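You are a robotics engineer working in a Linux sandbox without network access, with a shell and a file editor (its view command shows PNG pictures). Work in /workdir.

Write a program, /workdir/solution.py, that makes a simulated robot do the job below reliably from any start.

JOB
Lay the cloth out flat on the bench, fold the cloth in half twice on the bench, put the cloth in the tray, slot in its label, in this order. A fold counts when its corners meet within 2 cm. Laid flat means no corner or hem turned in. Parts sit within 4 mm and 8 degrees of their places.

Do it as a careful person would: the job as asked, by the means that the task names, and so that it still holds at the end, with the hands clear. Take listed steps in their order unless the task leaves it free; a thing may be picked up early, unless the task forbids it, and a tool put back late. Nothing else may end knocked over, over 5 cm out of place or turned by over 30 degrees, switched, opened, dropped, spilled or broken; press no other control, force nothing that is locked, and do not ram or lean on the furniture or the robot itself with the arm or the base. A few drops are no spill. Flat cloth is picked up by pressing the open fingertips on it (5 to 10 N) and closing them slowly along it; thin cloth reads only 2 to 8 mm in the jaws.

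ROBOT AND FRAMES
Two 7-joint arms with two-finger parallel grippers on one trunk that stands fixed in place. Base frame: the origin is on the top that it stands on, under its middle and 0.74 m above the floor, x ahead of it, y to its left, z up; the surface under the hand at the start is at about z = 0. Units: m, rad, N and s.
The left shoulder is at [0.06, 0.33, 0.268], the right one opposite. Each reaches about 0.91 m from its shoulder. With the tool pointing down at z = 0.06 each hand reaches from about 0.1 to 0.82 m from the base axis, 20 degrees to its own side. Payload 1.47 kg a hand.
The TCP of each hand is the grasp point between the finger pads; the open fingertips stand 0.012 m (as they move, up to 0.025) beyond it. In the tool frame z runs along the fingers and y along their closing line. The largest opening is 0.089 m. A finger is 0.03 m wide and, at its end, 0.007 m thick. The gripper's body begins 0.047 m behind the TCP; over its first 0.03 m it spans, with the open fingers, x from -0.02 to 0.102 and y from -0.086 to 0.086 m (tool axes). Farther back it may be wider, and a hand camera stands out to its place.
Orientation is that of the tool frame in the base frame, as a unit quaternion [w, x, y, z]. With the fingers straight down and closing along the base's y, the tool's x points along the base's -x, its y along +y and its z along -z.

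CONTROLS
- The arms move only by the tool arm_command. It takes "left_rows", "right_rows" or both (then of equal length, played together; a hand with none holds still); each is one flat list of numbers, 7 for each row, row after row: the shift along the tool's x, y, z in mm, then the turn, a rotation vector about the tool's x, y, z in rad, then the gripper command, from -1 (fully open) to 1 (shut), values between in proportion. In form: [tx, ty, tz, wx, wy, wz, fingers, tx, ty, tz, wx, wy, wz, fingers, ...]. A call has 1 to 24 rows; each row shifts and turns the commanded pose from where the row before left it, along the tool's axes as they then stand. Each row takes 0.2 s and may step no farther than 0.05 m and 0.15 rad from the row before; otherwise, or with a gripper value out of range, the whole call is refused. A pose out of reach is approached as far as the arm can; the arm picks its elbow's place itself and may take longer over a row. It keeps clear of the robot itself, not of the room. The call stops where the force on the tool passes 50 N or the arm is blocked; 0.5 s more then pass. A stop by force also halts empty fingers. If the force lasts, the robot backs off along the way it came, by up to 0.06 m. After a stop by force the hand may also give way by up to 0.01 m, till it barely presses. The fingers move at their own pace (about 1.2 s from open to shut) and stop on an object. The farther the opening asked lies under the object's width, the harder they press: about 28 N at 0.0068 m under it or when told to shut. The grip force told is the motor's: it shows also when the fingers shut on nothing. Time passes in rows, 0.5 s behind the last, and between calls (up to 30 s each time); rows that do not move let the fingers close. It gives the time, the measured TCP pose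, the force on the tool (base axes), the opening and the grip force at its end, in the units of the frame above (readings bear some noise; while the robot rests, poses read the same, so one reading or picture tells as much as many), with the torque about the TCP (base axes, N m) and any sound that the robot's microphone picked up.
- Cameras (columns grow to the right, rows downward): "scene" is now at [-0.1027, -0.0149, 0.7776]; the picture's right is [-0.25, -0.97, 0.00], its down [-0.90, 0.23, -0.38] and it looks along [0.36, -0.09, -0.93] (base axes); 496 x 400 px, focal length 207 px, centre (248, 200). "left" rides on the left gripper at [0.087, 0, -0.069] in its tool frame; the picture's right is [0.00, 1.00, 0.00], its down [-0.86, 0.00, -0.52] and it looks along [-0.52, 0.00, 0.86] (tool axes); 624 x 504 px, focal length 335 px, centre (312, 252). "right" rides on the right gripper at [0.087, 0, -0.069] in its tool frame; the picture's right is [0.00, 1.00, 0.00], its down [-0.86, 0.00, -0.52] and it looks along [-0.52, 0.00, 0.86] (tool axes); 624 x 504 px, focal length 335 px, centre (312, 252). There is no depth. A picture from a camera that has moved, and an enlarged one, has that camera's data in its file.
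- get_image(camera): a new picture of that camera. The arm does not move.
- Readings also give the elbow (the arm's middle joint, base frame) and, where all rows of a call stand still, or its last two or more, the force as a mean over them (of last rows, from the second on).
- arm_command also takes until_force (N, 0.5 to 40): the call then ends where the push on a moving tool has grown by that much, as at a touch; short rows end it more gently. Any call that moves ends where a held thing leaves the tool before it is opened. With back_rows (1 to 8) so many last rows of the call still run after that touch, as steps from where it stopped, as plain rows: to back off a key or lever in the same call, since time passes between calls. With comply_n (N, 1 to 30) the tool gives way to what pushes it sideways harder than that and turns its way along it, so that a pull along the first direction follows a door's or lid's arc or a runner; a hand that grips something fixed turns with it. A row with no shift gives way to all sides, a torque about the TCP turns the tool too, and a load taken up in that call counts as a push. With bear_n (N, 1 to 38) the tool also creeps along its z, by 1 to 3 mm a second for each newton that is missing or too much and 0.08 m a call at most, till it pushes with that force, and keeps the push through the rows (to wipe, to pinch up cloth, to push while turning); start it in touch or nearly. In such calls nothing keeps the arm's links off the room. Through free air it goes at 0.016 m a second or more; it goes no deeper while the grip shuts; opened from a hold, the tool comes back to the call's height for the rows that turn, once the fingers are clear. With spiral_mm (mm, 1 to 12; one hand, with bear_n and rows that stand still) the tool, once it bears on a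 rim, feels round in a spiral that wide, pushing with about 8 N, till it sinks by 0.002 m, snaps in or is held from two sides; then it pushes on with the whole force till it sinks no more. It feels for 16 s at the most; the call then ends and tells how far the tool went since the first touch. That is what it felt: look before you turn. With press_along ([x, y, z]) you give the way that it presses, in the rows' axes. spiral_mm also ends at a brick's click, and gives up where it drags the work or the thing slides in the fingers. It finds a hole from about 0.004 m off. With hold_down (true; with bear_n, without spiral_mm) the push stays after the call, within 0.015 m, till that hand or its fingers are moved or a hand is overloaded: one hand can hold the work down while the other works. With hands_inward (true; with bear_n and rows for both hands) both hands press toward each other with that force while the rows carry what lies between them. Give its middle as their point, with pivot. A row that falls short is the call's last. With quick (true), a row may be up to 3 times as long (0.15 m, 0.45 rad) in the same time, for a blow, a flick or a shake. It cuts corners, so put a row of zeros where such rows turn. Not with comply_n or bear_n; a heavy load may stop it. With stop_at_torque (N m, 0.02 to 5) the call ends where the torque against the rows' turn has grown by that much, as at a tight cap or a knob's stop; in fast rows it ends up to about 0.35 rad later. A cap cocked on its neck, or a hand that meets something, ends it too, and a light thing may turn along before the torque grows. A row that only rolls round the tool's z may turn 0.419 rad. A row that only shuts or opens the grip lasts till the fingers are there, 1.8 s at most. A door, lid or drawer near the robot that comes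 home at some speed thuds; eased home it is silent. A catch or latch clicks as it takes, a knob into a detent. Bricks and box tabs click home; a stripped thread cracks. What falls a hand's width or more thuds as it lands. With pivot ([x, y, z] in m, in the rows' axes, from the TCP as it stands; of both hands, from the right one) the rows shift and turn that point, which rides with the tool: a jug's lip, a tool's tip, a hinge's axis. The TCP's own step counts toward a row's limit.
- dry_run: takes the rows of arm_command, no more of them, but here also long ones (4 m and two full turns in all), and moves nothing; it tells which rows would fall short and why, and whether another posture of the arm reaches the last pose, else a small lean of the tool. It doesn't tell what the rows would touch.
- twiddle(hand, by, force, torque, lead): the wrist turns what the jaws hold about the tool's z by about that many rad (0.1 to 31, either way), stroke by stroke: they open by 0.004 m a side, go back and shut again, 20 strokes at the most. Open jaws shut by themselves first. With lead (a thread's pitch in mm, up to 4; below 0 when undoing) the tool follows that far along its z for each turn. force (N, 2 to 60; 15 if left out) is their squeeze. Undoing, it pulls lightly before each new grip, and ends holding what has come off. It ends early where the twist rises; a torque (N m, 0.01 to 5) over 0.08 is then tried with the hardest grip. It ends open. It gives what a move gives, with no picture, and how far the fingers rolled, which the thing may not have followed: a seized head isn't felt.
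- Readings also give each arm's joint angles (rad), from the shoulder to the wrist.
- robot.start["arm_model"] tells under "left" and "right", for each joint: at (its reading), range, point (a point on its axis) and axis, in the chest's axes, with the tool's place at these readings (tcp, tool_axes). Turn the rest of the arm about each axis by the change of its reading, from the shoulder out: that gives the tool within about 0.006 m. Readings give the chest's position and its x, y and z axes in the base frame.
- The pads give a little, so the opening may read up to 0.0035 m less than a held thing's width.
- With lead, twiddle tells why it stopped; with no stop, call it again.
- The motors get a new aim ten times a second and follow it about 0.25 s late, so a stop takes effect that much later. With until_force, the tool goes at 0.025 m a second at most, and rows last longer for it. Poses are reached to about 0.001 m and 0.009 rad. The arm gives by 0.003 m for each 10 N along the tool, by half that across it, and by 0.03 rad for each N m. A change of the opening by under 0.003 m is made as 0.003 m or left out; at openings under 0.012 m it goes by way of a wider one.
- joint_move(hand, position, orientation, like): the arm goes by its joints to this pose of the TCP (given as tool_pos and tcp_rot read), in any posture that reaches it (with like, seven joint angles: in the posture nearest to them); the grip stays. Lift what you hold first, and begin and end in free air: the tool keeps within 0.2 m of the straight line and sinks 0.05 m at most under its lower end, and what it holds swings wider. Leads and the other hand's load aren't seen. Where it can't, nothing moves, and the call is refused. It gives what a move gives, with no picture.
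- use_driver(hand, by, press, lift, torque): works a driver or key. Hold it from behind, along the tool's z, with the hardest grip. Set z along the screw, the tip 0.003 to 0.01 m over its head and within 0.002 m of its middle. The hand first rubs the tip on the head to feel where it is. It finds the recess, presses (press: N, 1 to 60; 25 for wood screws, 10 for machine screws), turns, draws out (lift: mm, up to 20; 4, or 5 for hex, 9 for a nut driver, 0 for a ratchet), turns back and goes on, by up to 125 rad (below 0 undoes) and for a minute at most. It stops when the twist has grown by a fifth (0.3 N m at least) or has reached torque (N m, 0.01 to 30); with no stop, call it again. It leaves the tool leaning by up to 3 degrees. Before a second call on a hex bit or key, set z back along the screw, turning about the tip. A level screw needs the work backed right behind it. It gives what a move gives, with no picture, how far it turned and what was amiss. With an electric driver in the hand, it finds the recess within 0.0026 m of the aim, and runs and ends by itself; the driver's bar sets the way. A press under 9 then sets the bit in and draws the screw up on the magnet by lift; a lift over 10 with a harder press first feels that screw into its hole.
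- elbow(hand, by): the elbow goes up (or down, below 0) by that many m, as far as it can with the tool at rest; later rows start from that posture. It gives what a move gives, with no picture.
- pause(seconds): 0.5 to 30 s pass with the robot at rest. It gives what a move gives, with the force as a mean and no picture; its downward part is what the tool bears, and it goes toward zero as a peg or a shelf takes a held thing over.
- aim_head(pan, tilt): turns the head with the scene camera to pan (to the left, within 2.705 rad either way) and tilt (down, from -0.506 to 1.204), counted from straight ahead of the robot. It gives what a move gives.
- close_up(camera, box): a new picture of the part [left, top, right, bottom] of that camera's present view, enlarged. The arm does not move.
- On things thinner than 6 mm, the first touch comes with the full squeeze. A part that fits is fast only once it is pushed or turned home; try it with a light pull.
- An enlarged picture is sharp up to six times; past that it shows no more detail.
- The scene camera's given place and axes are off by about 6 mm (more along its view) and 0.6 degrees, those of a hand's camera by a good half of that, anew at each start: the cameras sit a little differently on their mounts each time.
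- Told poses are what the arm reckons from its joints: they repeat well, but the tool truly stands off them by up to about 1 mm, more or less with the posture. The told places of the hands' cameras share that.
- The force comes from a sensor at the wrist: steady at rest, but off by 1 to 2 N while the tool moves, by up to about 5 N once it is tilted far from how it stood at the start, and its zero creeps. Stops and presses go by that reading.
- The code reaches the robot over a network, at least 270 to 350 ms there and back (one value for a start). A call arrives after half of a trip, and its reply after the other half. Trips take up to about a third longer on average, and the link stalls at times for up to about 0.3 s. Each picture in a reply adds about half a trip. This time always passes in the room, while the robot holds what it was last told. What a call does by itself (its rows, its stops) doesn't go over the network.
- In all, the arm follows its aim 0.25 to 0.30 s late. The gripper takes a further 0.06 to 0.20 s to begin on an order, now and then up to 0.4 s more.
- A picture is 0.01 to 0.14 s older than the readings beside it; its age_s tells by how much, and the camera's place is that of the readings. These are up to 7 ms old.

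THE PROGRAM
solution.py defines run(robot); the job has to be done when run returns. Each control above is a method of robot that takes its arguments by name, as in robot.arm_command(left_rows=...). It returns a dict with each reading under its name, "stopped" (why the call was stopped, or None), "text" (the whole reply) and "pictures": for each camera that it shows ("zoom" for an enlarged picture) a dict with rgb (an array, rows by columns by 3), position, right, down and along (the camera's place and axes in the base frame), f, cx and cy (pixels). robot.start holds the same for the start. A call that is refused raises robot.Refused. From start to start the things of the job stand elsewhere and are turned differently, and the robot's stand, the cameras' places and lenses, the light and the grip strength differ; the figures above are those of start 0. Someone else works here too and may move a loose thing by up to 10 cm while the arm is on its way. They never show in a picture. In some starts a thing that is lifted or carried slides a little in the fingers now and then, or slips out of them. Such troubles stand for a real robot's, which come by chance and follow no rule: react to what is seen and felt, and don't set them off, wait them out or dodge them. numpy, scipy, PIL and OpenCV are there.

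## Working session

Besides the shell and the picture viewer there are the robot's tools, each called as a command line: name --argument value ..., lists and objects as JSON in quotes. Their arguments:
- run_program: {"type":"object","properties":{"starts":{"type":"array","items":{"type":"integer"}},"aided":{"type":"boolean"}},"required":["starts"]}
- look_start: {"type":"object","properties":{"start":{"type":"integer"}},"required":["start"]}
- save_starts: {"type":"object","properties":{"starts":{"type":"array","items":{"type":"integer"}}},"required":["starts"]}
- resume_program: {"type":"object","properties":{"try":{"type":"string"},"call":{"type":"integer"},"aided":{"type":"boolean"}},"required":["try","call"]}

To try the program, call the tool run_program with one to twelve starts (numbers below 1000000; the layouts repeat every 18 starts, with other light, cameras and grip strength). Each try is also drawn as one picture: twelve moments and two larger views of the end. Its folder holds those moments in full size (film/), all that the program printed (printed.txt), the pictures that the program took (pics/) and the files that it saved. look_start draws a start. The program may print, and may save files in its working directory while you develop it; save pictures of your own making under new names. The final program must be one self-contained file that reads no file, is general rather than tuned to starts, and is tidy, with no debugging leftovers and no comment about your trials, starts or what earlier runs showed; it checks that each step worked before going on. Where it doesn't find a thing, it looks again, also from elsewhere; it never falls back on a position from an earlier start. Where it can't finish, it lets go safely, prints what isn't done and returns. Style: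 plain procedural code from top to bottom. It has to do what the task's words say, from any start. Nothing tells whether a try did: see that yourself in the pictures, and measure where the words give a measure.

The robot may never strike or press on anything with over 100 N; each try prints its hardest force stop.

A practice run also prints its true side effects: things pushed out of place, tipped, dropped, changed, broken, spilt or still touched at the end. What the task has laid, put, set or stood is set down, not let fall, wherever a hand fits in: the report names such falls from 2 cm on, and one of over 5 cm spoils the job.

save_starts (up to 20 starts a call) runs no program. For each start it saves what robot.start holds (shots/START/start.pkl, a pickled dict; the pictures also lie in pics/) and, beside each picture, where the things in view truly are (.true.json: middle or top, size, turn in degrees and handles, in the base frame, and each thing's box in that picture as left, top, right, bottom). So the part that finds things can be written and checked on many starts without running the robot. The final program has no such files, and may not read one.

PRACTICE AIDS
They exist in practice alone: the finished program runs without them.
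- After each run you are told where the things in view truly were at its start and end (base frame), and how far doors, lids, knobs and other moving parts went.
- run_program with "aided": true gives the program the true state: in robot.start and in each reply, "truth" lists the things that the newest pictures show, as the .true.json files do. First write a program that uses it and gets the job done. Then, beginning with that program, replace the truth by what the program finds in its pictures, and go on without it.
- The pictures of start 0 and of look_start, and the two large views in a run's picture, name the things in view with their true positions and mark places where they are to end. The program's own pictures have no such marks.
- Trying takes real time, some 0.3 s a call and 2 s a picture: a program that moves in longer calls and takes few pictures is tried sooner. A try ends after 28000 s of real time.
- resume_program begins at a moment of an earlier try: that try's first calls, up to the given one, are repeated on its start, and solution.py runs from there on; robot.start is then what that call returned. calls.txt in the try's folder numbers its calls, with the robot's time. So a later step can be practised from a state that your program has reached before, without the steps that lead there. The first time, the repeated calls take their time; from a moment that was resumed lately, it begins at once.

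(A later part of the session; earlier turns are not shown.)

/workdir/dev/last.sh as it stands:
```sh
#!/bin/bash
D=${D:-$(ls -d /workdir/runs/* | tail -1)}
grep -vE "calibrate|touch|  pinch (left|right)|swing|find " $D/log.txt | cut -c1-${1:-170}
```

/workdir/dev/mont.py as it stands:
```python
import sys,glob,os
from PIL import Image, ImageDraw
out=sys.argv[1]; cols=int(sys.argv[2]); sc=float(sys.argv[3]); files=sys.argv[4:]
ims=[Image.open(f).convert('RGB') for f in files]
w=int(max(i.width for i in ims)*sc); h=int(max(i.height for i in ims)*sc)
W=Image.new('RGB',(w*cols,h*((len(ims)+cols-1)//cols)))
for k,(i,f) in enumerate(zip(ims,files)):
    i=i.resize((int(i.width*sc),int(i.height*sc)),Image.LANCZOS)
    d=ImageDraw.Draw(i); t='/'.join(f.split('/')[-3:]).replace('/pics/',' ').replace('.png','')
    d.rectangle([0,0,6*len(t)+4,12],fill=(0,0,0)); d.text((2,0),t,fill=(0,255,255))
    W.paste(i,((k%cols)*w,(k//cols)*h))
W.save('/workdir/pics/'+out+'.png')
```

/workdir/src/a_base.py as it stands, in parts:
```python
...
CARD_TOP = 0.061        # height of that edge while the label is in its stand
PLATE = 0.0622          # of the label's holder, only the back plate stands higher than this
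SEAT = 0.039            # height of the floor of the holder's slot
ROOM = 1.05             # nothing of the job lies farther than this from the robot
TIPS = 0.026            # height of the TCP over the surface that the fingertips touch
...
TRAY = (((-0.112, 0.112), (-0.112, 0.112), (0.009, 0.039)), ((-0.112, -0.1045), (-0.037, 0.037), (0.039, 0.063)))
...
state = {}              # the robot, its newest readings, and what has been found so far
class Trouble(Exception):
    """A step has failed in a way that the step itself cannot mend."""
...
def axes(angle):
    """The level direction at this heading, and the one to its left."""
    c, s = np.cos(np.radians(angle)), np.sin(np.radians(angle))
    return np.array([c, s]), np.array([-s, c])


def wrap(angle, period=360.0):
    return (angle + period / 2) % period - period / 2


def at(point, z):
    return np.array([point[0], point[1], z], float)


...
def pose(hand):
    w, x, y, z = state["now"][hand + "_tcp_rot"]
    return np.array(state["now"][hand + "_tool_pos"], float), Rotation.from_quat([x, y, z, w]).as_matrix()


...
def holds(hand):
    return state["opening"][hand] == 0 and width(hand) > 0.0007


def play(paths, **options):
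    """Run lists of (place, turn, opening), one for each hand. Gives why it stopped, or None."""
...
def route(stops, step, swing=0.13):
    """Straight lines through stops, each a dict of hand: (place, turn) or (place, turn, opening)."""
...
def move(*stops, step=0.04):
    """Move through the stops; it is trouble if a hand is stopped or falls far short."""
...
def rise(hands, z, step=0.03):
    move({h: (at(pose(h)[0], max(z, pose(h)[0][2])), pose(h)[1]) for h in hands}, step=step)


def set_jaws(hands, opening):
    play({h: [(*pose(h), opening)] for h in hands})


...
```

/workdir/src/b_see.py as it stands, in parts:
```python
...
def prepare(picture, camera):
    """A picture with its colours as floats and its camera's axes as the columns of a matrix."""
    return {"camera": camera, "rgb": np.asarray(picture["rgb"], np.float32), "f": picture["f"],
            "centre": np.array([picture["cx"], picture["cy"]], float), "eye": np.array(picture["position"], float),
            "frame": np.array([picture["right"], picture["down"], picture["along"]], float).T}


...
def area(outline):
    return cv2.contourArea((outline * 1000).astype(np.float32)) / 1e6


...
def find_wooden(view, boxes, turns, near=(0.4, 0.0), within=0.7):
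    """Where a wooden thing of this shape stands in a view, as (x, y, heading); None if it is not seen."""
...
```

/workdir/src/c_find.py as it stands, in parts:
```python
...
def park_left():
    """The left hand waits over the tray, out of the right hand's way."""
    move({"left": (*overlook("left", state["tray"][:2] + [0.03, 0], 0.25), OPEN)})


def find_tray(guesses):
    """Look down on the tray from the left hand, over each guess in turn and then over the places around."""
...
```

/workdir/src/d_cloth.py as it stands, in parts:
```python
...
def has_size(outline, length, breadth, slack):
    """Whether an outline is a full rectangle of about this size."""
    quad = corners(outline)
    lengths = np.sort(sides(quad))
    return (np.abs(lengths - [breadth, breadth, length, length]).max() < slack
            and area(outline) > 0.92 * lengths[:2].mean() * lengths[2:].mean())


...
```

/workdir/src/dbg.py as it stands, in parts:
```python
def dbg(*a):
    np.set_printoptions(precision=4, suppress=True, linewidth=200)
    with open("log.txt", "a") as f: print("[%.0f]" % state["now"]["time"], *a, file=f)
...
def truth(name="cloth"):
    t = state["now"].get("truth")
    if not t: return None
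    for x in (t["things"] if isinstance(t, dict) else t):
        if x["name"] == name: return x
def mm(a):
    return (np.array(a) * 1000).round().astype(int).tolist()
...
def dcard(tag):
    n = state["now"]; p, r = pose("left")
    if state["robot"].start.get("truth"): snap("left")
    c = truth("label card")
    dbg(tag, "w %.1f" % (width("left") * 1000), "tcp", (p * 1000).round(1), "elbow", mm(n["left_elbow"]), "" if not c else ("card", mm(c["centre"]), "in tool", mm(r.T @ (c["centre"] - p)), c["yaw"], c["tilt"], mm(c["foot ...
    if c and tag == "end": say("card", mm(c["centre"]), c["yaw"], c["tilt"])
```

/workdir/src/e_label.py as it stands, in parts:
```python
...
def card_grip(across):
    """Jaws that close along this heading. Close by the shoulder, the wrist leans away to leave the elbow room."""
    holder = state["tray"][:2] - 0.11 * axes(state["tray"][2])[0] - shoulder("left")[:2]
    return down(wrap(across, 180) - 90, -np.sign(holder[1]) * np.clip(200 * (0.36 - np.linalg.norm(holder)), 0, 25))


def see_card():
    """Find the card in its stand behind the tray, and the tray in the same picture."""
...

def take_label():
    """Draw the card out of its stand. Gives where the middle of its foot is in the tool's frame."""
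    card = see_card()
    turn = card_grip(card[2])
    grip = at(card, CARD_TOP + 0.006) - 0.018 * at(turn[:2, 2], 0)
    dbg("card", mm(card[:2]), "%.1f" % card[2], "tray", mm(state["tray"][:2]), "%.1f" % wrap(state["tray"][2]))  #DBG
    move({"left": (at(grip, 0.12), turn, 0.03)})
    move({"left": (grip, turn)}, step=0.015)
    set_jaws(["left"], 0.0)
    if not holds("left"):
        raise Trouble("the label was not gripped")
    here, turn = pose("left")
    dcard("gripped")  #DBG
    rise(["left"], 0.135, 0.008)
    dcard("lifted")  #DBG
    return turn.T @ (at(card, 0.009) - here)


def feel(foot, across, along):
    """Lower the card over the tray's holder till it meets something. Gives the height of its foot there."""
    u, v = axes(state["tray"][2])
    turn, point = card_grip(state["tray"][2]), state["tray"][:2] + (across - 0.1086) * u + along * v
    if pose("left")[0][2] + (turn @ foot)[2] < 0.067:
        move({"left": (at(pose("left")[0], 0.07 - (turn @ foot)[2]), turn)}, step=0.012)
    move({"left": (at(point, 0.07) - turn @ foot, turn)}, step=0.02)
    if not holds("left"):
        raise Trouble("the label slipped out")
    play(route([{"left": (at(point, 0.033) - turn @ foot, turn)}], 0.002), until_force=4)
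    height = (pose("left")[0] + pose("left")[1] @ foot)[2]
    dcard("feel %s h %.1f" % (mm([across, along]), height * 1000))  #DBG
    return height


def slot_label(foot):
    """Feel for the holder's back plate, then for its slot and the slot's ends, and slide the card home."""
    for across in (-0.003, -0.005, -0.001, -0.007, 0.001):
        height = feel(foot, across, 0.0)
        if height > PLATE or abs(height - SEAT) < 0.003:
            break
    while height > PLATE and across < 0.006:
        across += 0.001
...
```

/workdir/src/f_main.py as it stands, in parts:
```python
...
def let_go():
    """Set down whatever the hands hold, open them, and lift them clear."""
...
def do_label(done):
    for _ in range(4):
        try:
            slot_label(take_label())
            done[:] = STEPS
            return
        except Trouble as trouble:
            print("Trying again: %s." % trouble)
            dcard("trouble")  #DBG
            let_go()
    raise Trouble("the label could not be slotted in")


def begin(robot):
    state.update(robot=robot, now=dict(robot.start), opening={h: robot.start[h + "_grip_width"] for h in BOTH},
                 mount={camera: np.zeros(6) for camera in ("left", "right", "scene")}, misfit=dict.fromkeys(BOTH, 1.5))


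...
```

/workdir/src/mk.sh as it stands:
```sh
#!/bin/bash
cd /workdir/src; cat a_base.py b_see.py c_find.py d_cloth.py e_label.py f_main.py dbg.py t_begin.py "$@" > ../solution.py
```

```bash
cd /workdir; D=runs/164_start43 dev/last.sh 220 | tail -32; ls runs/164_start43/pics/*.png | tail -20; for s in 46 47 49; do grep -E "feel|card \[" runs/164_start$s/log.txt | cut -c1-170; done
```

```text
[128] short left [ 0.4049 -0.2004  0.185 ] [-0.0015  0.003  -0.0092]
[128] hang     along [8, -8, -8, 7] lat [-1, -2, 6, -3] z [2, 2, -8, 2] rot -4 max 20 top 178
[150] seen [[477, -393], [514, -242], [374, -201], [338, -349]] [155, 146, 153, 146] 0.0210
[150] packet   along [9, -2, -11, 5] lat [6, -3, -1, -2] z [-1, 1, 1, -1] rot 5 max 21 top 23
[150] packet [146, 153, 146, 155] 0.0210
[160] packet [146, 151, 145, 156] 0.0209
[167] uneven [0.58]
[168] uneven [0.58]
[170] uneven [0.19]
[172] scoop 2.0 along [8, 1, -12, 3] lat [5, -3, 0, -2] z [-1, 1, 2, -1] rot 3 max 21 top 24
[188] in tray  along [7, 8, -16, 2] lat [3, 3, -2, -4] z [-2, 1, 1, -2] rot -1 max 25 top 39
[188] in tray? [[75, -82], [68, 75], [-74, 76], [-64, -88]] [157, 142, 164, 139] 0.0215
[190] card edge 80.1
[190] card [548, -30] 0.5 tray [378, 9] 0.1
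[198] gripped w 1.6 tcp [548.7 -29.7  66.9] elbow [243, 215, 472] ('card', [549, -30, 36], 'in tool', [0, 0, 31], 91.0, 89, [9, 62])
[202] lifted w 1.6 tcp [548.6 -29.6 134.9] elbow [227, 226, 491] ('card', [549, -30, 104], 'in tool', [0, 0, 31], 91.0, 90, [78, 130])
[209] feel [-3, 0] h 51.3 w 2.0 tcp [266.8   8.7 109.2] elbow [65, 304, 565] ('card', [269, 9, 64], 'in tool', [0, -2, 45], 90.0, 85, [37, 91])
[216] feel [-5, 0] h 43.5 w 1.6 tcp [265.3   8.8 101.4] elbow [68, 302, 564] ('card', [267, 8, 56], 'in tool', [1, -2, 45], 90.0, 86, [29, 83])
[223] feel [-1, 0] h 33.6 w 1.6 tcp [269.1   9.1  91.5] elbow [76, 295, 563] ('card', [270, 9, 46], 'in tool', [1, -1, 46], 90.0, 89, [18, 73])
[226] STOP stopped in row 1 (left hand): the held thing left the tool; the commanded pose is now the measured one
[226] trouble w 0.0 tcp [267.    9.6 127.8] elbow [54, 313, 565] ('card', [283, 16, 37], 'in tool', [-6, -17, 91], 90.0, 52, [14, 60])
[234] card edge 107.1
[236] card edge 109.8
[255] card edge 86.7
[255] trouble w 88.8 tcp [538.1   9.5 250.4] elbow [137, 159, 499] ('card', [283, 16, 37], 'in tool', [-256, -6, 213], 90.0, 52, [14, 60])
[261] card edge 107.7
[264] card edge 109.8
[282] card edge 86.7
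[282] trouble w 88.8 tcp [538.2  10.3 250.4] elbow [137, 156, 497] ('card', [283, 16, 37], 'in tool', [-255, -5, 213], 90.0, 52, [14, 60])
[288] card edge 109.8
[301] short left [0.4767 0.0901 0.25  ] [-0.085  -0.0616 -0.0004]
[301] trouble w 88.8 tcp [391.7  28.5 249.6] elbow [356, 327, 233] ('card', [283, 16, 37], 'in tool', [-21, -106, 213], 90.0, 52, [14, 60])
runs/164_start43/pics/119_left.png
runs/164_start43/pics/123_left.png
runs/164_start43/pics/127_left.png
runs/164_start43/pics/132_left.png
runs/164_start43/pics/135_left.png
runs/164_start43/pics/140_left.png
runs/164_start43/pics/143_left.png
runs/164_start43/pics/146_left.png
runs/164_start43/pics/150_left.png
runs/164_start43/pics/152_left.png
runs/164_start43/pics/153_left.png
runs/164_start43/pics/158_left.png
runs/164_start43/pics/160_left.png
runs/164_start43/pics/164_left.png
runs/164_start43/pics/167_left.png
runs/164_start43/pics/169_left.png
runs/164_start43/pics/170_left.png
runs/164_start43/pics/176_left.png
runs/164_start43/pics/179_left.png
runs/164_start43/pics/183_left.png
[197] card [550, -30] 0.5 tray [379, 9] 0.0
[214] feel [-3, 0] h 64.9 w 1.8 tcp [268.2   9.3 123.2] elbow [58, 312, 565] ('card', [268, 9, 91], 'in tool', [0, 0, 32], 90.0, 90, [65, 118])
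[219] feel [-2, 0] h 64.4 w 1.8 tcp [267.9   8.3 122.7] elbow [59, 310, 565] ('card', [268, 9, 91], 'in tool', [-1, 0, 32], 90.0, 90, [65, 118])
[223] feel [-1, 0] h 64.3 w 1.8 tcp [269.1   8.9 122.6] elbow [60, 310, 565] ('card', [269, 9, 91], 'in tool', [0, 0, 32], 90.0, 90, [65, 118])
[228] feel [0, 0] h 64.1 w 1.8 tcp [270.    8.9 122.4] elbow [60, 310, 565] ('card', [270, 9, 91], 'in tool', [0, 0, 31], 90.0, 90, [65, 117])
[235] feel [1, 0] h 38.6 w 1.8 tcp [271.5   9.3  96.9] elbow [74, 298, 564] ('card', [272, 10, 65], 'in tool', [-1, 0, 32], 90.0, 90, [39, 92])
[242] card [272, 9, 65] 90.0 90
[201] card [549, -29] -0.0 tray [378, 11] 0.0
[219] feel [-3, 0] h 64.8 w 1.7 tcp [267.1  10.8 122.8] elbow [57, 312, 565] ('card', [267, 10, 91], 'in tool', [1, 0, 32], 90.0, 90, [65, 118])
[224] feel [-2, 0] h 65.2 w 1.7 tcp [267.8  11.4 123.2] elbow [55, 314, 565] ('card', [268, 10, 92], 'in tool', [1, 0, 31], 90.0, 90, [65, 118])
[228] feel [-1, 0] h 64.9 w 1.7 tcp [269.5  10.2 122.9] elbow [58, 311, 565] ('card', [269, 9, 91], 'in tool', [1, 0, 32], 90.0, 90, [65, 118])
[232] feel [0, 0] h 64.5 w 1.7 tcp [269.8  11.  122.5] elbow [58, 311, 565] ('card', [270, 10, 91], 'in tool', [1, 0, 31], 90.0, 90, [65, 117])
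[237] feel [1, 0] h 59.7 w 1.7 tcp [271.   10.4 117.7] elbow [60, 309, 565] ('card', [271, 9, 86], 'in tool', [1, 0, 32], 90.0, 90, [60, 113])
[242] feel [1, -1] h 59.9 w 1.7 tcp [271.9   9.5 117.9] elbow [62, 307, 565] ('card', [272, 9, 86], 'in tool', [1, 0, 32], 90.0, 90, [60, 113])
[249] feel [1, 1] h 39.0 w 1.7 tcp [270.9  12.6  97. ] elbow [72, 300, 564] ('card', [271, 11, 65], 'in tool', [2, 0, 32], 90.0, 90, [39, 92])
[256] card [271, 11, 65] 90.0 90
[284] card [551, -30] 0.0 tray [381, 11] -0.0
[301] feel [-3, 0] h 65.0 w 1.7 tcp [268.9  10.  122.5] elbow [59, 311, 565] ('card', [269, 10, 91], 'in tool', [0, 0, 31], 90.0, 90, [65, 118])
[308] feel [-2, 0] h 38.9 w 1.7 tcp [270.3  10.3  96.4] elbow [74, 299, 564] ('card', [270, 10, 65], 'in tool', [0, 0, 31], 90.0, 90, [39, 92])
[314] card [270, 10, 65] 90.0 90
```

View /workdir/runs/164_start43/film.png

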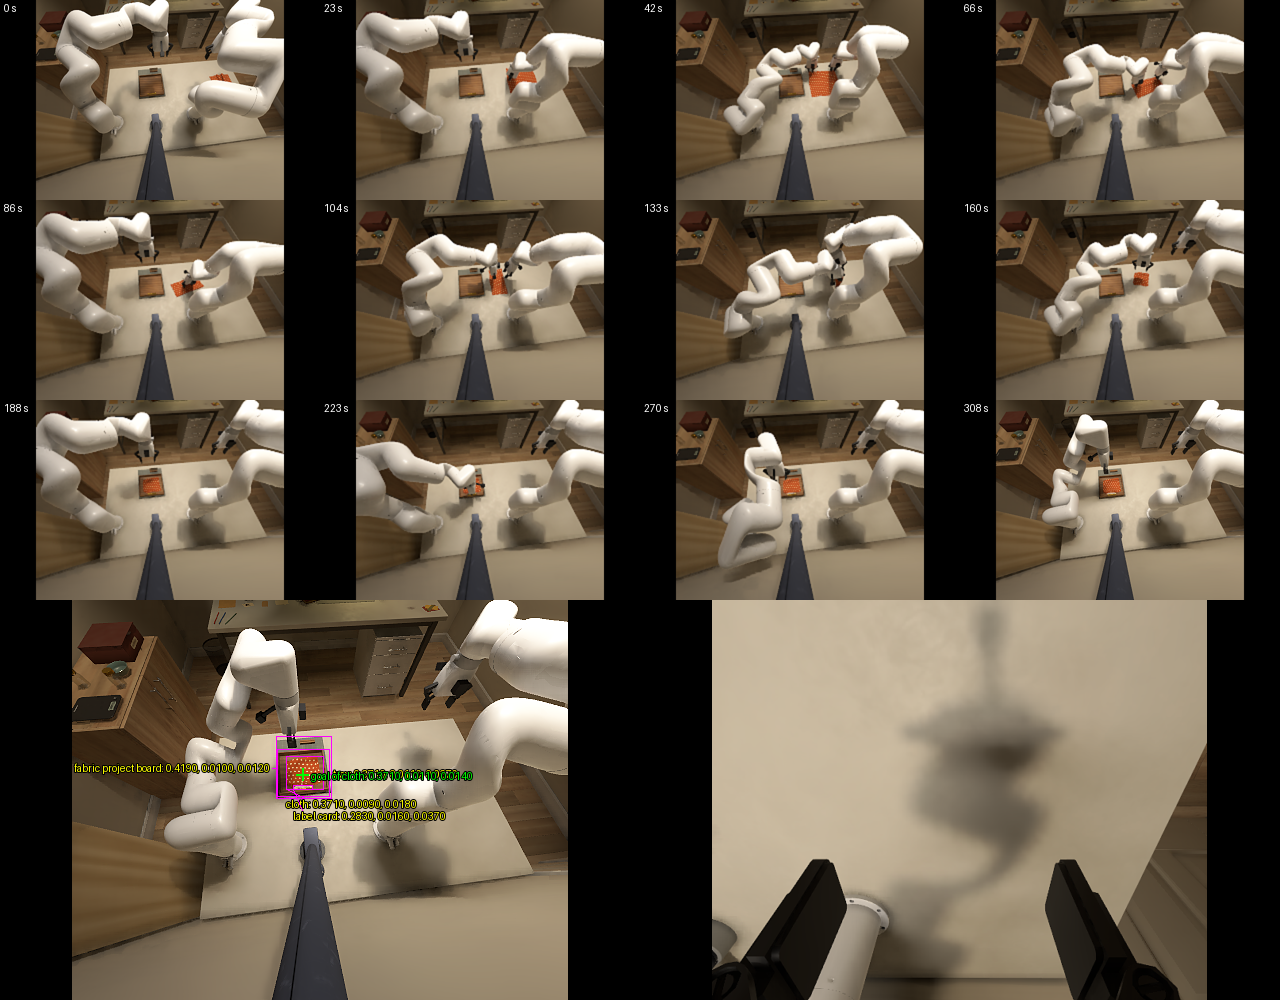

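```bash
cd /workdir; python3 dev/mont.py m 3 1 runs/164_start43/pics/{119,123,127,132,143,150}_left.png; ls runs/164_start43/pics/1[01]*.png | tail -5
```

```text
runs/164_start43/pics/109_left.png
runs/164_start43/pics/110_left.png
runs/164_start43/pics/112_left.png
runs/164_start43/pics/117_left.png
runs/164_start43/pics/119_left.png
```

View /workdir/pics/m.png

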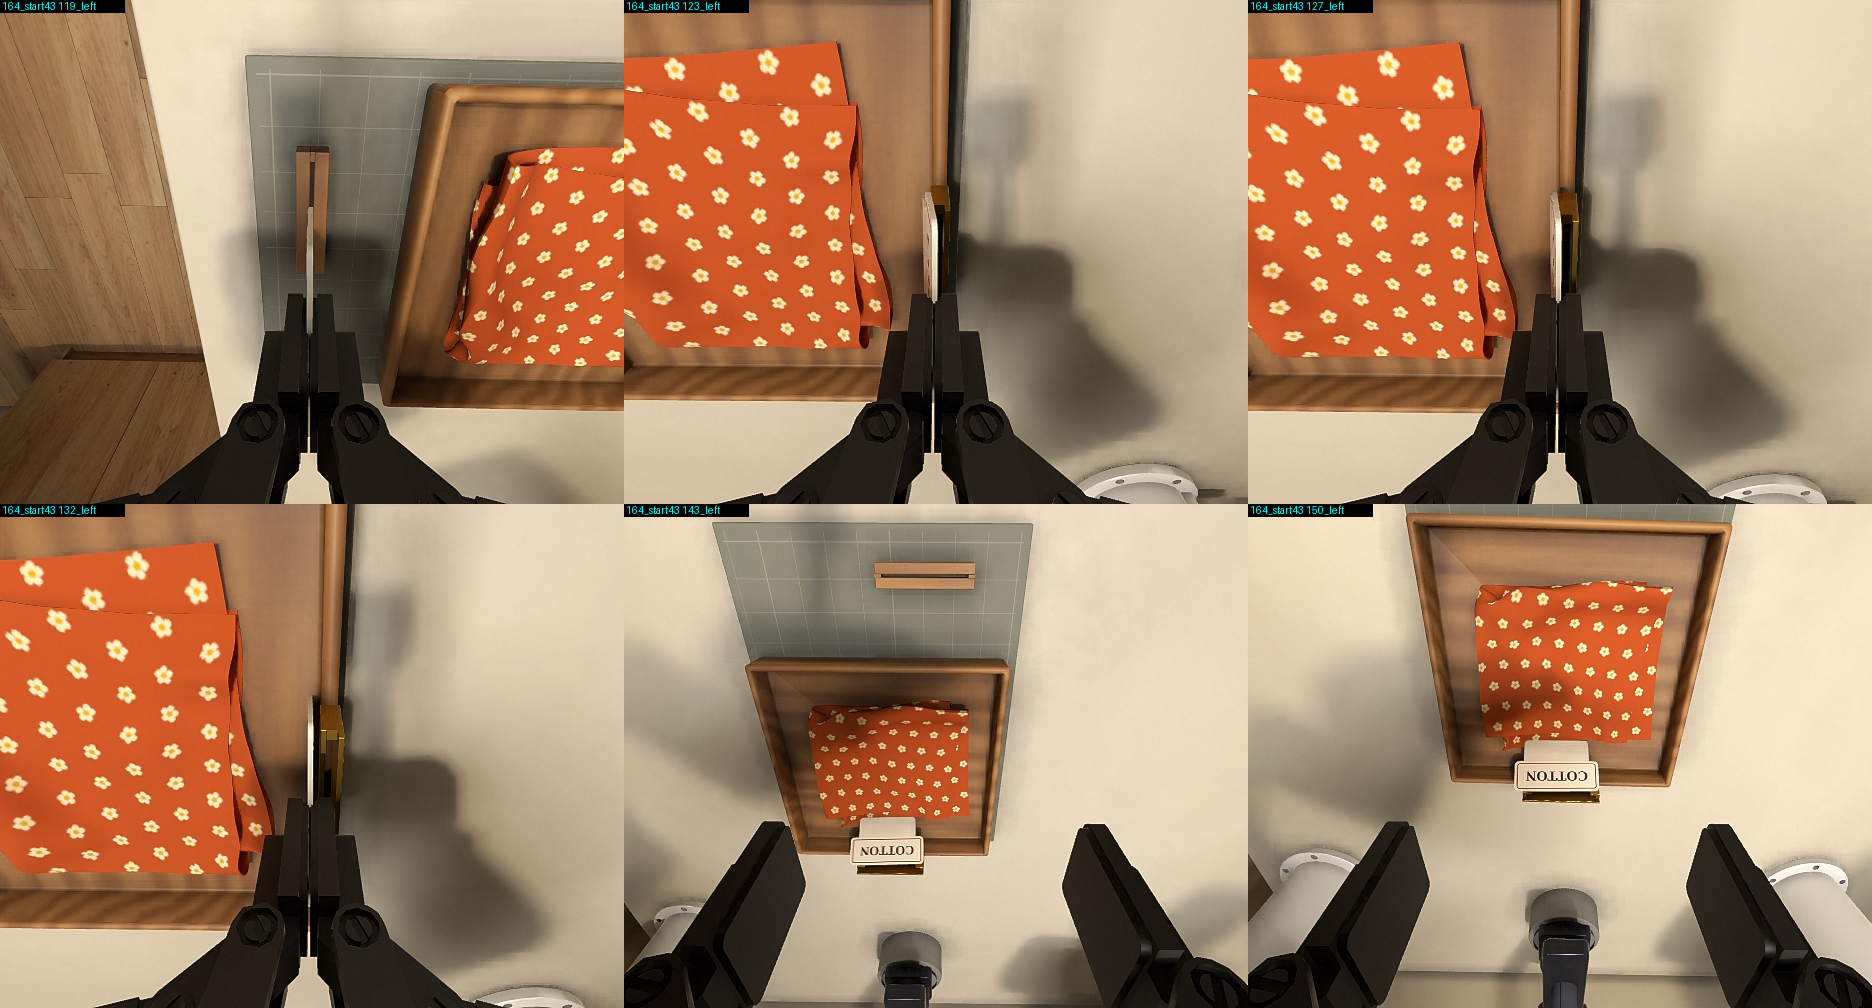

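```bash
cd /workdir/src; python3 - <<'E'
def sub(f,a,b):
    s=open(f).read(); assert s.count(a)==1,(f,a,s.count(a)); open(f,'w').write(s.replace(a,b))
sub('d_cloth.py','area(outline) > 0.92 *','area(outline) > 0.85 *')
s=open('e_label.py').read()
s=s[:s.index('def take_label')]+'''def take_label():
    """Draw the card out of its stand. Gives where the middle of its foot is in the tool's frame."""
    card = see_card()
    turn = card_grip(card[2])
    grip = at(card, CARD_TOP + 0.002) - 0.018 * at(turn[:2, 2], 0)
    dbg("card", mm(card[:2]), "%.1f" % card[2], "tray", mm(state["tray"][:2]), "%.1f" % wrap(state["tray"][2]))  #DBG
    move({"left": (at(grip, 0.12), turn, 0.03)})
    move({"left": (grip, turn)}, step=0.015)
    set_jaws(["left"], 0.0)
    if not holds("left"):
        raise Trouble("the label was not gripped")
    here, turn = pose("left")
    dcard("gripped")  #DBG
    return turn.T @ (at(card, 0.009) - here)


def feel(foot, across, along):
    """Lower the card by the tray's holder till it meets something. Gives the height of its foot there."""
    u, v = axes(state["tray"][2])
    turn, point = card_grip(state["tray"][2]), state["tray"][:2] + (across - 0.1086) * u + along * v
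    here = pose("left")[0] + pose("left")[1] @ foot
    clear = 0.071 if np.linalg.norm(here[:2] - point) < 0.02 else 0.095
    rise(["left"], clear - (pose("left")[1] @ foot)[2], 0.01)
    move({"left": (at(point, clear) - turn @ foot, turn)}, step=0.02)
    play(route([{"left": (at(point, 0.033) - turn @ foot, turn)}], 0.003), until_force=4)
    height = (pose("left")[0] + pose("left")[1] @ foot)[2]
    dcard("feel %s h %.1f" % (mm([across, along]), height * 1000))  #DBG
    if not holds("left"):
        raise Trouble("the label slipped out")
    return height


def what_is_under(foot, across, along):
    height = feel(foot, across, along)
    return next((part for part, level in HOLDER.items() if abs(height - level) < 0.0025), None)


def seat_label(foot):
    """Feel for the holder's back plate, then for its slot and the slot's ends. Gives whether the card went home."""
    across = -0.0025
    part = what_is_under(foot, across, 0.0)
    while part == "end" and across > -0.008:
        across -= 0.002
        part = what_is_under(foot, across, 0.0)
    for along in [0.0] + [0.0013 * k * side for k in range(1, 6) for side in (-1, 1)]:
        if part == "end":
            part = what_is_under(foot, across, along)
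        while part == "back" and across < 0.006:
            across += 0.001
            part = what_is_under(foot, across, along)
    return part == "floor"


def slot_label():
    """Carry the card to its slot. If it has slid in the fingers, find its foot anew on the tray's side wall."""
    foot = take_label()
    for _ in range(4):
        if seat_label(foot):
            set_jaws(["left"], 0.02)
            rise(["left"], 0.14, 0.015)
            park_left()
            dcard("end")  #DBG
            return
        height = feel(foot, 0.04, -0.108)
        foot = foot + pose("left")[1].T @ [0, 0, RIM - height]
    raise Trouble("the label did not go into its slot")
'''
open('e_label.py','w').write(s)
sub('a_base.py','''PLATE = 0.0622          # of the label's holder, only the back plate stands higher than this
SEAT = 0.039            # height of the floor of the holder's slot
''','''RIM = 0.039             # height of the tray's walls
HOLDER = {"back": 0.0648, "end": 0.0598, "floor": 0.039}    # heights of the parts of the label's slot
''')
sub('f_main.py','slot_label(take_label())','slot_label()')
E
cat > t_lab0.py <<'E'

def run(robot):
    begin(robot)
    tray = find_wooden(prepare(robot.start["pictures"]["scene"], "scene"), TRAY, 4)
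    find_tray([tray[:2]])
    for _ in range(3):
        try:
            slot_label(); return
        except Trouble as t:
            print(t); dcard("trouble"); let_go()
            if truth("label card") and truth("label card")["tilt"] < 80: return
E
./mk.sh t_lab0.py
```

```text
(no output)
```

run_program --starts '[40,43,50,51,52,53,54,55,56,57,58,59]' --aided true

```text
start 40: the program ran to its end; ended at 42 s after 24 calls; force stops 0; side effects: none; picture: runs/165_start40/film.png
truly, at the start (base frame, m): cloth middle [0.213, -0.71, 0.006], its own corners [[0.334, -0.832, 0.003], [0.365, -0.625, 0.005], [0.075, -0.61, 0.001], [0.068, -0.747, 0.001]], 59% lying open; bench top [0.225, -0.22, 0.0], turned 90.0 degrees; tray top [0.38, 0.01, 0.014], turned 90.0 degrees; label card middle [0.55, -0.03, 0.035], turned 90.0 degrees; fabric project board middle [0.42, 0.01, 0.012], turned 90.0 degrees; tray middle [0.38, 0.01, 0.037], turned 90.0 degrees
truly, at the end (base frame, m): cloth middle [0.213, -0.71, 0.006], its own corners [[0.334, -0.832, 0.003], [0.365, -0.625, 0.005], [0.075, -0.61, 0.001], [0.068, -0.747, 0.001]], 59% lying open; bench top [0.225, -0.22, 0.0], turned 90.0 degrees; tray top [0.38, 0.01, 0.014], turned 90.0 degrees; label card middle [0.271, 0.01, 0.065], turned 90.0 degrees; tray middle [0.38, 0.01, 0.037], turned 90.0 degrees; fabric project board middle [0.42, 0.01, 0.012], turned 90.0 degrees
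card [271, 10, 65] 90.0 90

start 43: the program ran to its end; ended at 64 s after 44 calls; force stops 0; side effects: none; picture: runs/165_start43/film.png
truly, at the start (base frame, m): cloth middle [0.292, -0.7, 0.006], its own corners [[0.433, -0.796, 0.003], [0.425, -0.588, 0.005], [0.137, -0.628, 0.001], [0.157, -0.765, 0.001]], 59% lying open; bench top [0.225, -0.22, 0.0], turned 90.0 degrees; tray top [0.38, 0.01, 0.014], turned 90.0 degrees; label card middle [0.55, -0.03, 0.035], turned 90.0 degrees; tray middle [0.38, 0.01, 0.037], turned 90.0 degrees; fabric project board middle [0.42, 0.01, 0.012], turned 90.0 degrees
truly, at the end (base frame, m): cloth middle [0.292, -0.7, 0.006], its own corners [[0.433, -0.796, 0.003], [0.425, -0.588, 0.005], [0.137, -0.628, 0.001], [0.157, -0.765, 0.001]], 59% lying open; bench top [0.225, -0.22, 0.0], turned 90.0 degrees; tray top [0.379, 0.01, 0.014], turned 90.0 degrees; label card middle [0.58, -0.03, 0.013], turned 89.0 degrees; fabric project board middle [0.419, 0.01, 0.012], turned 90.0 degrees; tray middle [0.379, 0.01, 0.037], turned 90.0 degrees
the left hand did not get there (stopped in row 8 (left hand): the held thing left the tool; the commanded pose is now the measured one)
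the label was not gripped
the label was not found in its stand

start 50: the program ran to its end; ended at 44 s after 24 calls; force stops 0; side effects: none; picture: runs/165_start50/film.png
truly, at the start (base frame, m): cloth middle [0.193, -0.7, 0.006], its own corners [[0.328, -0.806, 0.003], [0.333, -0.597, 0.005], [0.043, -0.617, 0.001], [0.054, -0.755, 0.001]], 59% lying open; bench top [0.225, -0.22, 0.0], turned 90.0 degrees; tray top [0.38, 0.01, 0.014], turned 90.0 degrees; label card middle [0.55, -0.03, 0.035], turned 90.0 degrees; tray middle [0.38, 0.01, 0.037], turned 90.0 degrees; fabric project board middle [0.42, 0.01, 0.012], turned 90.0 degrees
truly, at the end (base frame, m): cloth middle [0.193, -0.7, 0.006], its own corners [[0.328, -0.806, 0.003], [0.333, -0.597, 0.005], [0.043, -0.617, 0.001], [0.054, -0.755, 0.001]], 59% lying open; bench top [0.225, -0.22, 0.0], turned 90.0 degrees; tray top [0.381, 0.01, 0.014], turned 90.0 degrees; label card middle [0.271, 0.009, 0.065], turned 90.0 degrees; tray middle [0.38, 0.01, 0.037], turned 90.0 degrees; fabric project board middle [0.421, 0.01, 0.012], turned 90.0 degrees
card [271, 9, 65] 90.0 90

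start 51: the program ran to its end; ended at 37 s after 20 calls; force stops 0; side effects: none; picture: runs/165_start51/film.png
truly, at the start (base frame, m): cloth middle [0.222, -0.624, 0.006], its own corners [[0.36, -0.726, 0.003], [0.36, -0.518, 0.005], [0.071, -0.545, 0.001], [0.084, -0.682, 0.001]], 60% lying open; bench top [0.225, -0.22, 0.0], turned 90.0 degrees; tray top [0.38, 0.01, 0.014], turned 90.0 degrees; label card middle [0.55, -0.03, 0.035], turned 90.0 degrees; tray middle [0.38, 0.01, 0.037], turned 90.0 degrees; fabric project board middle [0.42, 0.01, 0.012], turned 90.0 degrees
truly, at the end (base frame, m): cloth middle [0.222, -0.624, 0.006], its own corners [[0.36, -0.726, 0.003], [0.36, -0.518, 0.005], [0.071, -0.545, 0.001], [0.084, -0.682, 0.001]], 60% lying open; bench top [0.225, -0.22, 0.0], turned 90.0 degrees; tray top [0.379, 0.01, 0.014], turned 90.0 degrees; label card middle [0.27, 0.011, 0.065], turned 90.0 degrees; tray middle [0.379, 0.01, 0.037], turned 90.0 degrees; fabric project board middle [0.419, 0.01, 0.012], turned 90.0 degrees
card [270, 11, 65] 90.0 90

start 52: the program ran to its end; ended at 42 s after 24 calls; force stops 0; side effects: none; picture: runs/165_start52/film.png
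truly, at the start (base frame, m): cloth middle [0.205, -0.676, 0.006], its own corners [[0.342, -0.778, 0.003], [0.343, -0.57, 0.005], [0.054, -0.597, 0.001], [0.067, -0.734, 0.001]], 59% lying open; bench top [0.225, -0.22, 0.0], turned 90.0 degrees; tray top [0.38, 0.01, 0.014], turned 90.0 degrees; label card middle [0.55, -0.03, 0.035], turned 90.0 degrees; tray middle [0.38, 0.01, 0.037], turned 90.0 degrees; fabric project board middle [0.42, 0.01, 0.012], turned 90.0 degrees
truly, at the end (base frame, m): cloth middle [0.205, -0.676, 0.006], its own corners [[0.342, -0.778, 0.003], [0.343, -0.57, 0.005], [0.054, -0.597, 0.001], [0.067, -0.734, 0.001]], 59% lying open; bench top [0.225, -0.22, 0.0], turned 90.0 degrees; tray top [0.38, 0.01, 0.014], turned 90.0 degrees; label card middle [0.271, 0.01, 0.065], turned 90.0 degrees; tray middle [0.38, 0.01, 0.037], turned 90.0 degrees; fabric project board middle [0.42, 0.01, 0.012], turned 90.0 degrees
card [271, 10, 65] 90.0 90

start 53: the program ran to its end; ended at 57 s after 32 calls; force stops 0; side effects: none; picture: runs/165_start53/film.png
truly, at the start (base frame, m): cloth middle [0.229, -0.706, 0.006], its own corners [[0.383, -0.78, 0.003], [0.343, -0.575, 0.005], [0.065, -0.658, 0.001], [0.105, -0.789, 0.001]], 59% lying open; bench top [0.225, -0.22, 0.0], turned 90.0 degrees; tray top [0.38, 0.01, 0.014], turned 90.0 degrees; label card middle [0.55, -0.03, 0.035], turned 90.0 degrees; tray middle [0.38, 0.01, 0.037], turned 90.0 degrees; fabric project board middle [0.42, 0.01, 0.012], turned 90.0 degrees
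truly, at the end (base frame, m): cloth middle [0.229, -0.706, 0.006], its own corners [[0.383, -0.78, 0.003], [0.343, -0.575, 0.005], [0.065, -0.658, 0.001], [0.105, -0.789, 0.001]], 59% lying open; bench top [0.225, -0.22, 0.0], turned 90.0 degrees; tray top [0.381, 0.01, 0.014], turned 90.0 degrees; label card middle [0.271, 0.009, 0.065], turned 90.0 degrees; tray middle [0.38, 0.01, 0.037], turned 90.0 degrees; fabric project board middle [0.421, 0.01, 0.012], turned 90.0 degrees
card [271, 9, 65] 90.0 90

start 54: the program ran to its end; ended at 43 s after 24 calls; force stops 0; side effects: none; picture: runs/165_start54/film.png
truly, at the start (base frame, m): cloth middle [0.198, -0.669, 0.006], its own corners [[0.308, -0.799, 0.003], [0.356, -0.597, 0.005], [0.068, -0.557, 0.001], [0.05, -0.694, 0.001]], 60% lying open; bench top [0.225, -0.22, 0.0], turned 90.0 degrees; tray top [0.38, 0.01, 0.014], turned 90.0 degrees; label card middle [0.55, -0.03, 0.035], turned 90.0 degrees; tray middle [0.38, 0.01, 0.037], turned 90.0 degrees; fabric project board middle [0.42, 0.01, 0.012], turned 90.0 degrees
truly, at the end (base frame, m): cloth middle [0.198, -0.669, 0.006], its own corners [[0.308, -0.799, 0.003], [0.356, -0.597, 0.005], [0.068, -0.557, 0.001], [0.05, -0.694, 0.001]], 60% lying open; bench top [0.225, -0.22, 0.0], turned 90.0 degrees; tray top [0.38, 0.01, 0.014], turned 90.0 degrees; label card middle [0.272, 0.01, 0.065], turned 90.0 degrees; tray middle [0.38, 0.01, 0.037], turned 90.0 degrees; fabric project board middle [0.42, 0.01, 0.012], turned 90.0 degrees
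card [272, 10, 65] 90.0 93

start 55: the program ran to its end; ended at 58 s after 32 calls; force stops 0; side effects: none; picture: runs/165_start55/film.png
truly, at the start (base frame, m): cloth middle [0.209, -0.663, 0.006], its own corners [[0.367, -0.728, 0.003], [0.317, -0.526, 0.005], [0.043, -0.624, 0.001], [0.091, -0.754, 0.001]], 60% lying open; bench top [0.225, -0.22, 0.0], turned 90.0 degrees; tray top [0.38, 0.01, 0.014], turned 90.0 degrees; label card middle [0.55, -0.03, 0.035], turned 90.0 degrees; tray middle [0.38, 0.01, 0.037], turned 90.0 degrees; fabric project board middle [0.42, 0.01, 0.012], turned 90.0 degrees
truly, at the end (base frame, m): cloth middle [0.209, -0.663, 0.006], its own corners [[0.367, -0.728, 0.003], [0.317, -0.526, 0.005], [0.043, -0.624, 0.001], [0.091, -0.754, 0.001]], 60% lying open; bench top [0.225, -0.22, 0.0], turned 90.0 degrees; tray top [0.379, 0.01, 0.014], turned 90.0 degrees; label card middle [0.27, 0.01, 0.065], turned 90.0 degrees; tray middle [0.379, 0.01, 0.037], turned 90.0 degrees; fabric project board middle [0.419, 0.01, 0.012], turned 90.0 degrees
card [270, 10, 65] 90.0 90

start 56: the program ran to its end; ended at 47 s after 28 calls; force stops 0; side effects: none; picture: runs/165_start56/film.png
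truly, at the start (base frame, m): cloth middle [0.197, -0.636, 0.006], its own corners [[0.326, -0.749, 0.003], [0.343, -0.542, 0.005], [0.053, -0.545, 0.001], [0.055, -0.684, 0.001]], 59% lying open; bench top [0.225, -0.22, 0.0], turned 90.0 degrees; tray top [0.38, 0.01, 0.014], turned 90.0 degrees; label card middle [0.55, -0.03, 0.035], turned 90.0 degrees; fabric project board middle [0.42, 0.01, 0.012], turned 90.0 degrees; tray middle [0.38, 0.01, 0.037], turned 90.0 degrees
truly, at the end (base frame, m): cloth middle [0.197, -0.636, 0.006], its own corners [[0.326, -0.749, 0.003], [0.343, -0.542, 0.005], [0.053, -0.545, 0.001], [0.055, -0.684, 0.001]], 59% lying open; bench top [0.225, -0.22, 0.0], turned 90.0 degrees; tray top [0.38, 0.01, 0.014], turned 90.0 degrees; label card middle [0.272, 0.01, 0.065], turned 90.0 degrees; tray middle [0.38, 0.01, 0.037], turned 90.0 degrees; fabric project board middle [0.42, 0.01, 0.012], turned 90.0 degrees
card [272, 10, 65] 90.0 92

start 57: the program ran to its end; ended at 47 s after 28 calls; force stops 0; side effects: none; picture: runs/165_start57/film.png
truly, at the start (base frame, m): cloth middle [0.294, -0.287, 0.006], its own corners [[0.414, -0.409, 0.003], [0.447, -0.204, 0.005], [0.156, -0.186, 0.001], [0.148, -0.324, 0.001]], 60% lying open; bench top [0.225, 0.18, 0.0], turned 90.0 degrees; tray top [0.38, 0.41, 0.014], turned 90.0 degrees; label card middle [0.55, 0.37, 0.035], turned 90.0 degrees; tray middle [0.38, 0.41, 0.037], turned 90.0 degrees; fabric project board middle [0.42, 0.41, 0.012], turned 90.0 degrees
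truly, at the end (base frame, m): cloth middle [0.294, -0.287, 0.006], its own corners [[0.414, -0.409, 0.003], [0.447, -0.204, 0.005], [0.156, -0.186, 0.001], [0.148, -0.324, 0.001]], 60% lying open; bench top [0.225, 0.18, 0.0], turned 90.0 degrees; tray top [0.381, 0.41, 0.014], turned 90.0 degrees; label card middle [0.271, 0.41, 0.065], turned 90.0 degrees; tray middle [0.381, 0.41, 0.037], turned 90.0 degrees; fabric project board middle [0.421, 0.41, 0.012], turned 90.0 degrees
card [271, 410, 65] 90.0 88

start 58: the program ran to its end; ended at 38 s after 20 calls; force stops 0; side effects: none; picture: runs/165_start58/film.png
truly, at the start (base frame, m): cloth middle [0.213, -0.71, 0.006], its own corners [[0.334, -0.832, 0.003], [0.365, -0.625, 0.005], [0.075, -0.61, 0.001], [0.068, -0.747, 0.001]], 59% lying open; bench top [0.225, -0.22, 0.0], turned 90.0 degrees; tray top [0.38, 0.01, 0.014], turned 90.0 degrees; label card middle [0.55, -0.03, 0.035], turned 90.0 degrees; fabric project board middle [0.42, 0.01, 0.012], turned 90.0 degrees; tray middle [0.38, 0.01, 0.037], turned 90.0 degrees
truly, at the end (base frame, m): cloth middle [0.213, -0.71, 0.006], its own corners [[0.334, -0.832, 0.003], [0.365, -0.625, 0.005], [0.075, -0.61, 0.001], [0.068, -0.747, 0.001]], 59% lying open; bench top [0.225, -0.22, 0.0], turned 90.0 degrees; tray top [0.379, 0.01, 0.014], turned 90.0 degrees; label card middle [0.269, 0.01, 0.065], turned 90.0 degrees; tray middle [0.379, 0.01, 0.037], turned 90.0 degrees; fabric project board middle [0.419, 0.01, 0.012], turned 90.0 degrees
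card [269, 10, 65] 90.0 90

start 59: the program ran to its end; ended at 44 s after 24 calls; force stops 0; side effects: none; picture: runs/165_start59/film.png
truly, at the start (base frame, m): cloth middle [0.219, -0.745, 0.006], its own corners [[0.356, -0.848, 0.003], [0.357, -0.639, 0.005], [0.068, -0.665, 0.001], [0.081, -0.803, 0.001]], 60% lying open; bench top [0.225, -0.22, 0.0], turned 90.0 degrees; tray top [0.38, 0.01, 0.014], turned 90.0 degrees; label card middle [0.55, -0.03, 0.035], turned 90.0 degrees; tray middle [0.38, 0.01, 0.037], turned 90.0 degrees; fabric project board middle [0.42, 0.01, 0.012], turned 90.0 degrees
truly, at the end (base frame, m): cloth middle [0.219, -0.745, 0.006], its own corners [[0.356, -0.848, 0.003], [0.357, -0.639, 0.005], [0.068, -0.665, 0.001], [0.081, -0.803, 0.001]], 60% lying open; bench top [0.225, -0.22, 0.0], turned 90.0 degrees; tray top [0.38, 0.01, 0.014], turned 90.0 degrees; label card middle [0.27, 0.01, 0.065], turned 90.0 degrees; tray middle [0.38, 0.01, 0.037], turned 90.0 degrees; fabric project board middle [0.42, 0.01, 0.012], turned 90.0 degrees
card [270, 10, 65] 90.0 90
```

```bash
cd /workdir; cat > dev/lab.sh <<'E'
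for d in runs/$1*; do echo $d; grep -E "gripped|feel|trouble|STOP|end w" $d/log.txt | sed -E "s/tcp \[[^]]*\] elbow \[[^]]*\]//; s/'card', //; s/'in tool', /T/" | cut -c1-130; done
E
sh dev/lab.sh 165 | awk '/runs/{print;next} /gripped|trouble|STOP/{print;next} {n=split($0,a,"T\\["); printf "   %s %s h%s T[%s\n",$3,$4,$6,substr(a[2],1,12)}' | paste -sd' ' | sed 's/runs/\nruns/g; s/  */ /g'
```

```text
runs/165_start40 [14] gripped w 1.6 ([550, -30, 35], T[1, 0, 27], 90.0, 90, [9, 62]) [-2, 0] h65.1 T[1, 0, 27], 9 [-2, 0] h65.1 T[1, 0, 28], 9 [0, 0] h39.0 T[1, 0, 27], 9 w 88.9 h10, T[-186, 1, 186 
runs/165_start43 [14] gripped w 1.6 ([549, -30, 36], T[0, 0, 27], 90.0, 89, [9, 62]) [16] STOP stopped in row 8 (left hand): the held thing left the tool; the commanded pose is now the measured one [16] trouble w 0.0 ([580, -30, 13], T[0, -32, 118], 89.0, 153, [0, 25]) [41] trouble w 0.0 ([580, -30, 13], T[-12, -37, 50], 89.0, 153, [0, 25]) [59] trouble w 88.8 ([580, -30, 13], T[35, 37, 237], 89.0, 153, [0, 25]) 
runs/165_start50 [15] gripped w 1.5 ([550, -30, 35], T[-1, 0, 28], 90.0, 90, [9, 62]) [-2, 0] h65.0 T[-1, 0, 28], [-2, 0] h65.2 T[-1, 0, 28], [0, 0] h39.1 T[0, 0, 28], 9 w 88.8 h9, T[-186, 0, 185 
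runs/165_start51 [14] gripped w 1.5 ([550, -30, 35], T[1, 1, 28], 91.0, 90, [9, 62]) [-2, 0] h64.7 T[1, 1, 28], 9 [-2, 0] h38.9 T[0, 1, 28], 9 w 88.8 h11, T[-186, -1, 18 
runs/165_start52 [14] gripped w 1.5 ([550, -30, 35], T[0, 1, 28], 91.0, 90, [9, 62]) [-2, 0] h65.4 T[0, 0, 29], 9 [-2, 0] h65.2 T[0, 1, 28], 9 [0, 0] h39.1 T[0, 0, 28], 9 w 88.7 h10, T[-187, 1, 185 
runs/165_start53 [14] gripped w 1.7 ([550, -30, 35], T[1, 1, 27], 90.0, 90, [9, 62]) [-2, 0] h72.3 T[1, 1, 34], 9 [40, -108] h45.6 T[1, 1, 34], 9 [-2, 0] h65.4 T[1, 0, 33], 9 [-2, 0] h65.3 T[1, 0, 33], 9 [0, 0] h39.4 T[0, 0, 33], 9 w 88.8 h9, T[-187, 1, 185 
runs/165_start54 [14] gripped w 1.6 ([550, -29, 36], T[-1, -1, 27], 89.0, 90, [9, 62]) [-2, 0] h65.1 T[-1, -1, 28], [-2, 0] h65.0 T[-1, 0, 28], [0, 0] h39.1 T[0, -1, 28], w 88.8 h10, T[-185, 0, 184 
runs/165_start55 [14] gripped w 1.6 ([549, -30, 36], T[0, 0, 27], 90.0, 90, [9, 62]) [-2, 0] h74.8 T[0, 0, 38], 9 [40, -108] h48.8 T[-1, 0, 38], [-2, 0] h65.2 T[0, 0, 38], 9 [-2, 0] h65.0 T[0, 0, 38], 9 [0, 0] h39.0 T[-1, 0, 38], w 88.3 h10, T[-186, -1, 18 
runs/165_start56 [14] gripped w 1.6 ([550, -30, 35], T[1, 0, 29], 90.0, 90, [9, 62]) [-2, 0] h64.9 T[1, 0, 28], 9 [-2, 0] h65.2 T[1, 0, 29], 9 [0, 0] h64.8 T[1, 0, 28], 9 [0, 0] h38.9 T[1, 0, 29], 9 w 88.8 h10, T[-185, 1, 184 
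runs/165_start57 [14] gripped w 1.5 ([551, 370, 36], T[-5, 0, 27], 90.0, 90, [9, 62]) [-2, 0] h64.9 T[-6, 1, 28], [-2, 0] h64.6 T[-6, 0, 28], [0, 0] h64.9 T[-5, 0, 28], [0, 0] h39.5 T[-5, 0, 28], w 88.9 h410, T[-188, 1, 186 
runs/165_start58 [14] gripped w 1.7 ([550, -30, 36], T[0, 0, 26], 91.0, 90, [9, 62]) [-2, 0] h64.9 T[0, 0, 27], 9 [-2, 0] h38.6 T[0, 0, 27], 9 w 88.4 h10, T[-187, 2, 185 
runs/165_start59 [15] gripped w 1.6 ([550, -30, 35], T[0, 0, 28], 90.0, 90, [9, 62]) [-2, 0] h64.7 T[1, 0, 28], 9 [-2, 0] h64.7 T[0, 0, 28], 9 [0, 0] h38.9 T[0, 1, 28], 9 w 88.8 h10, T[-187, 1, 185
```

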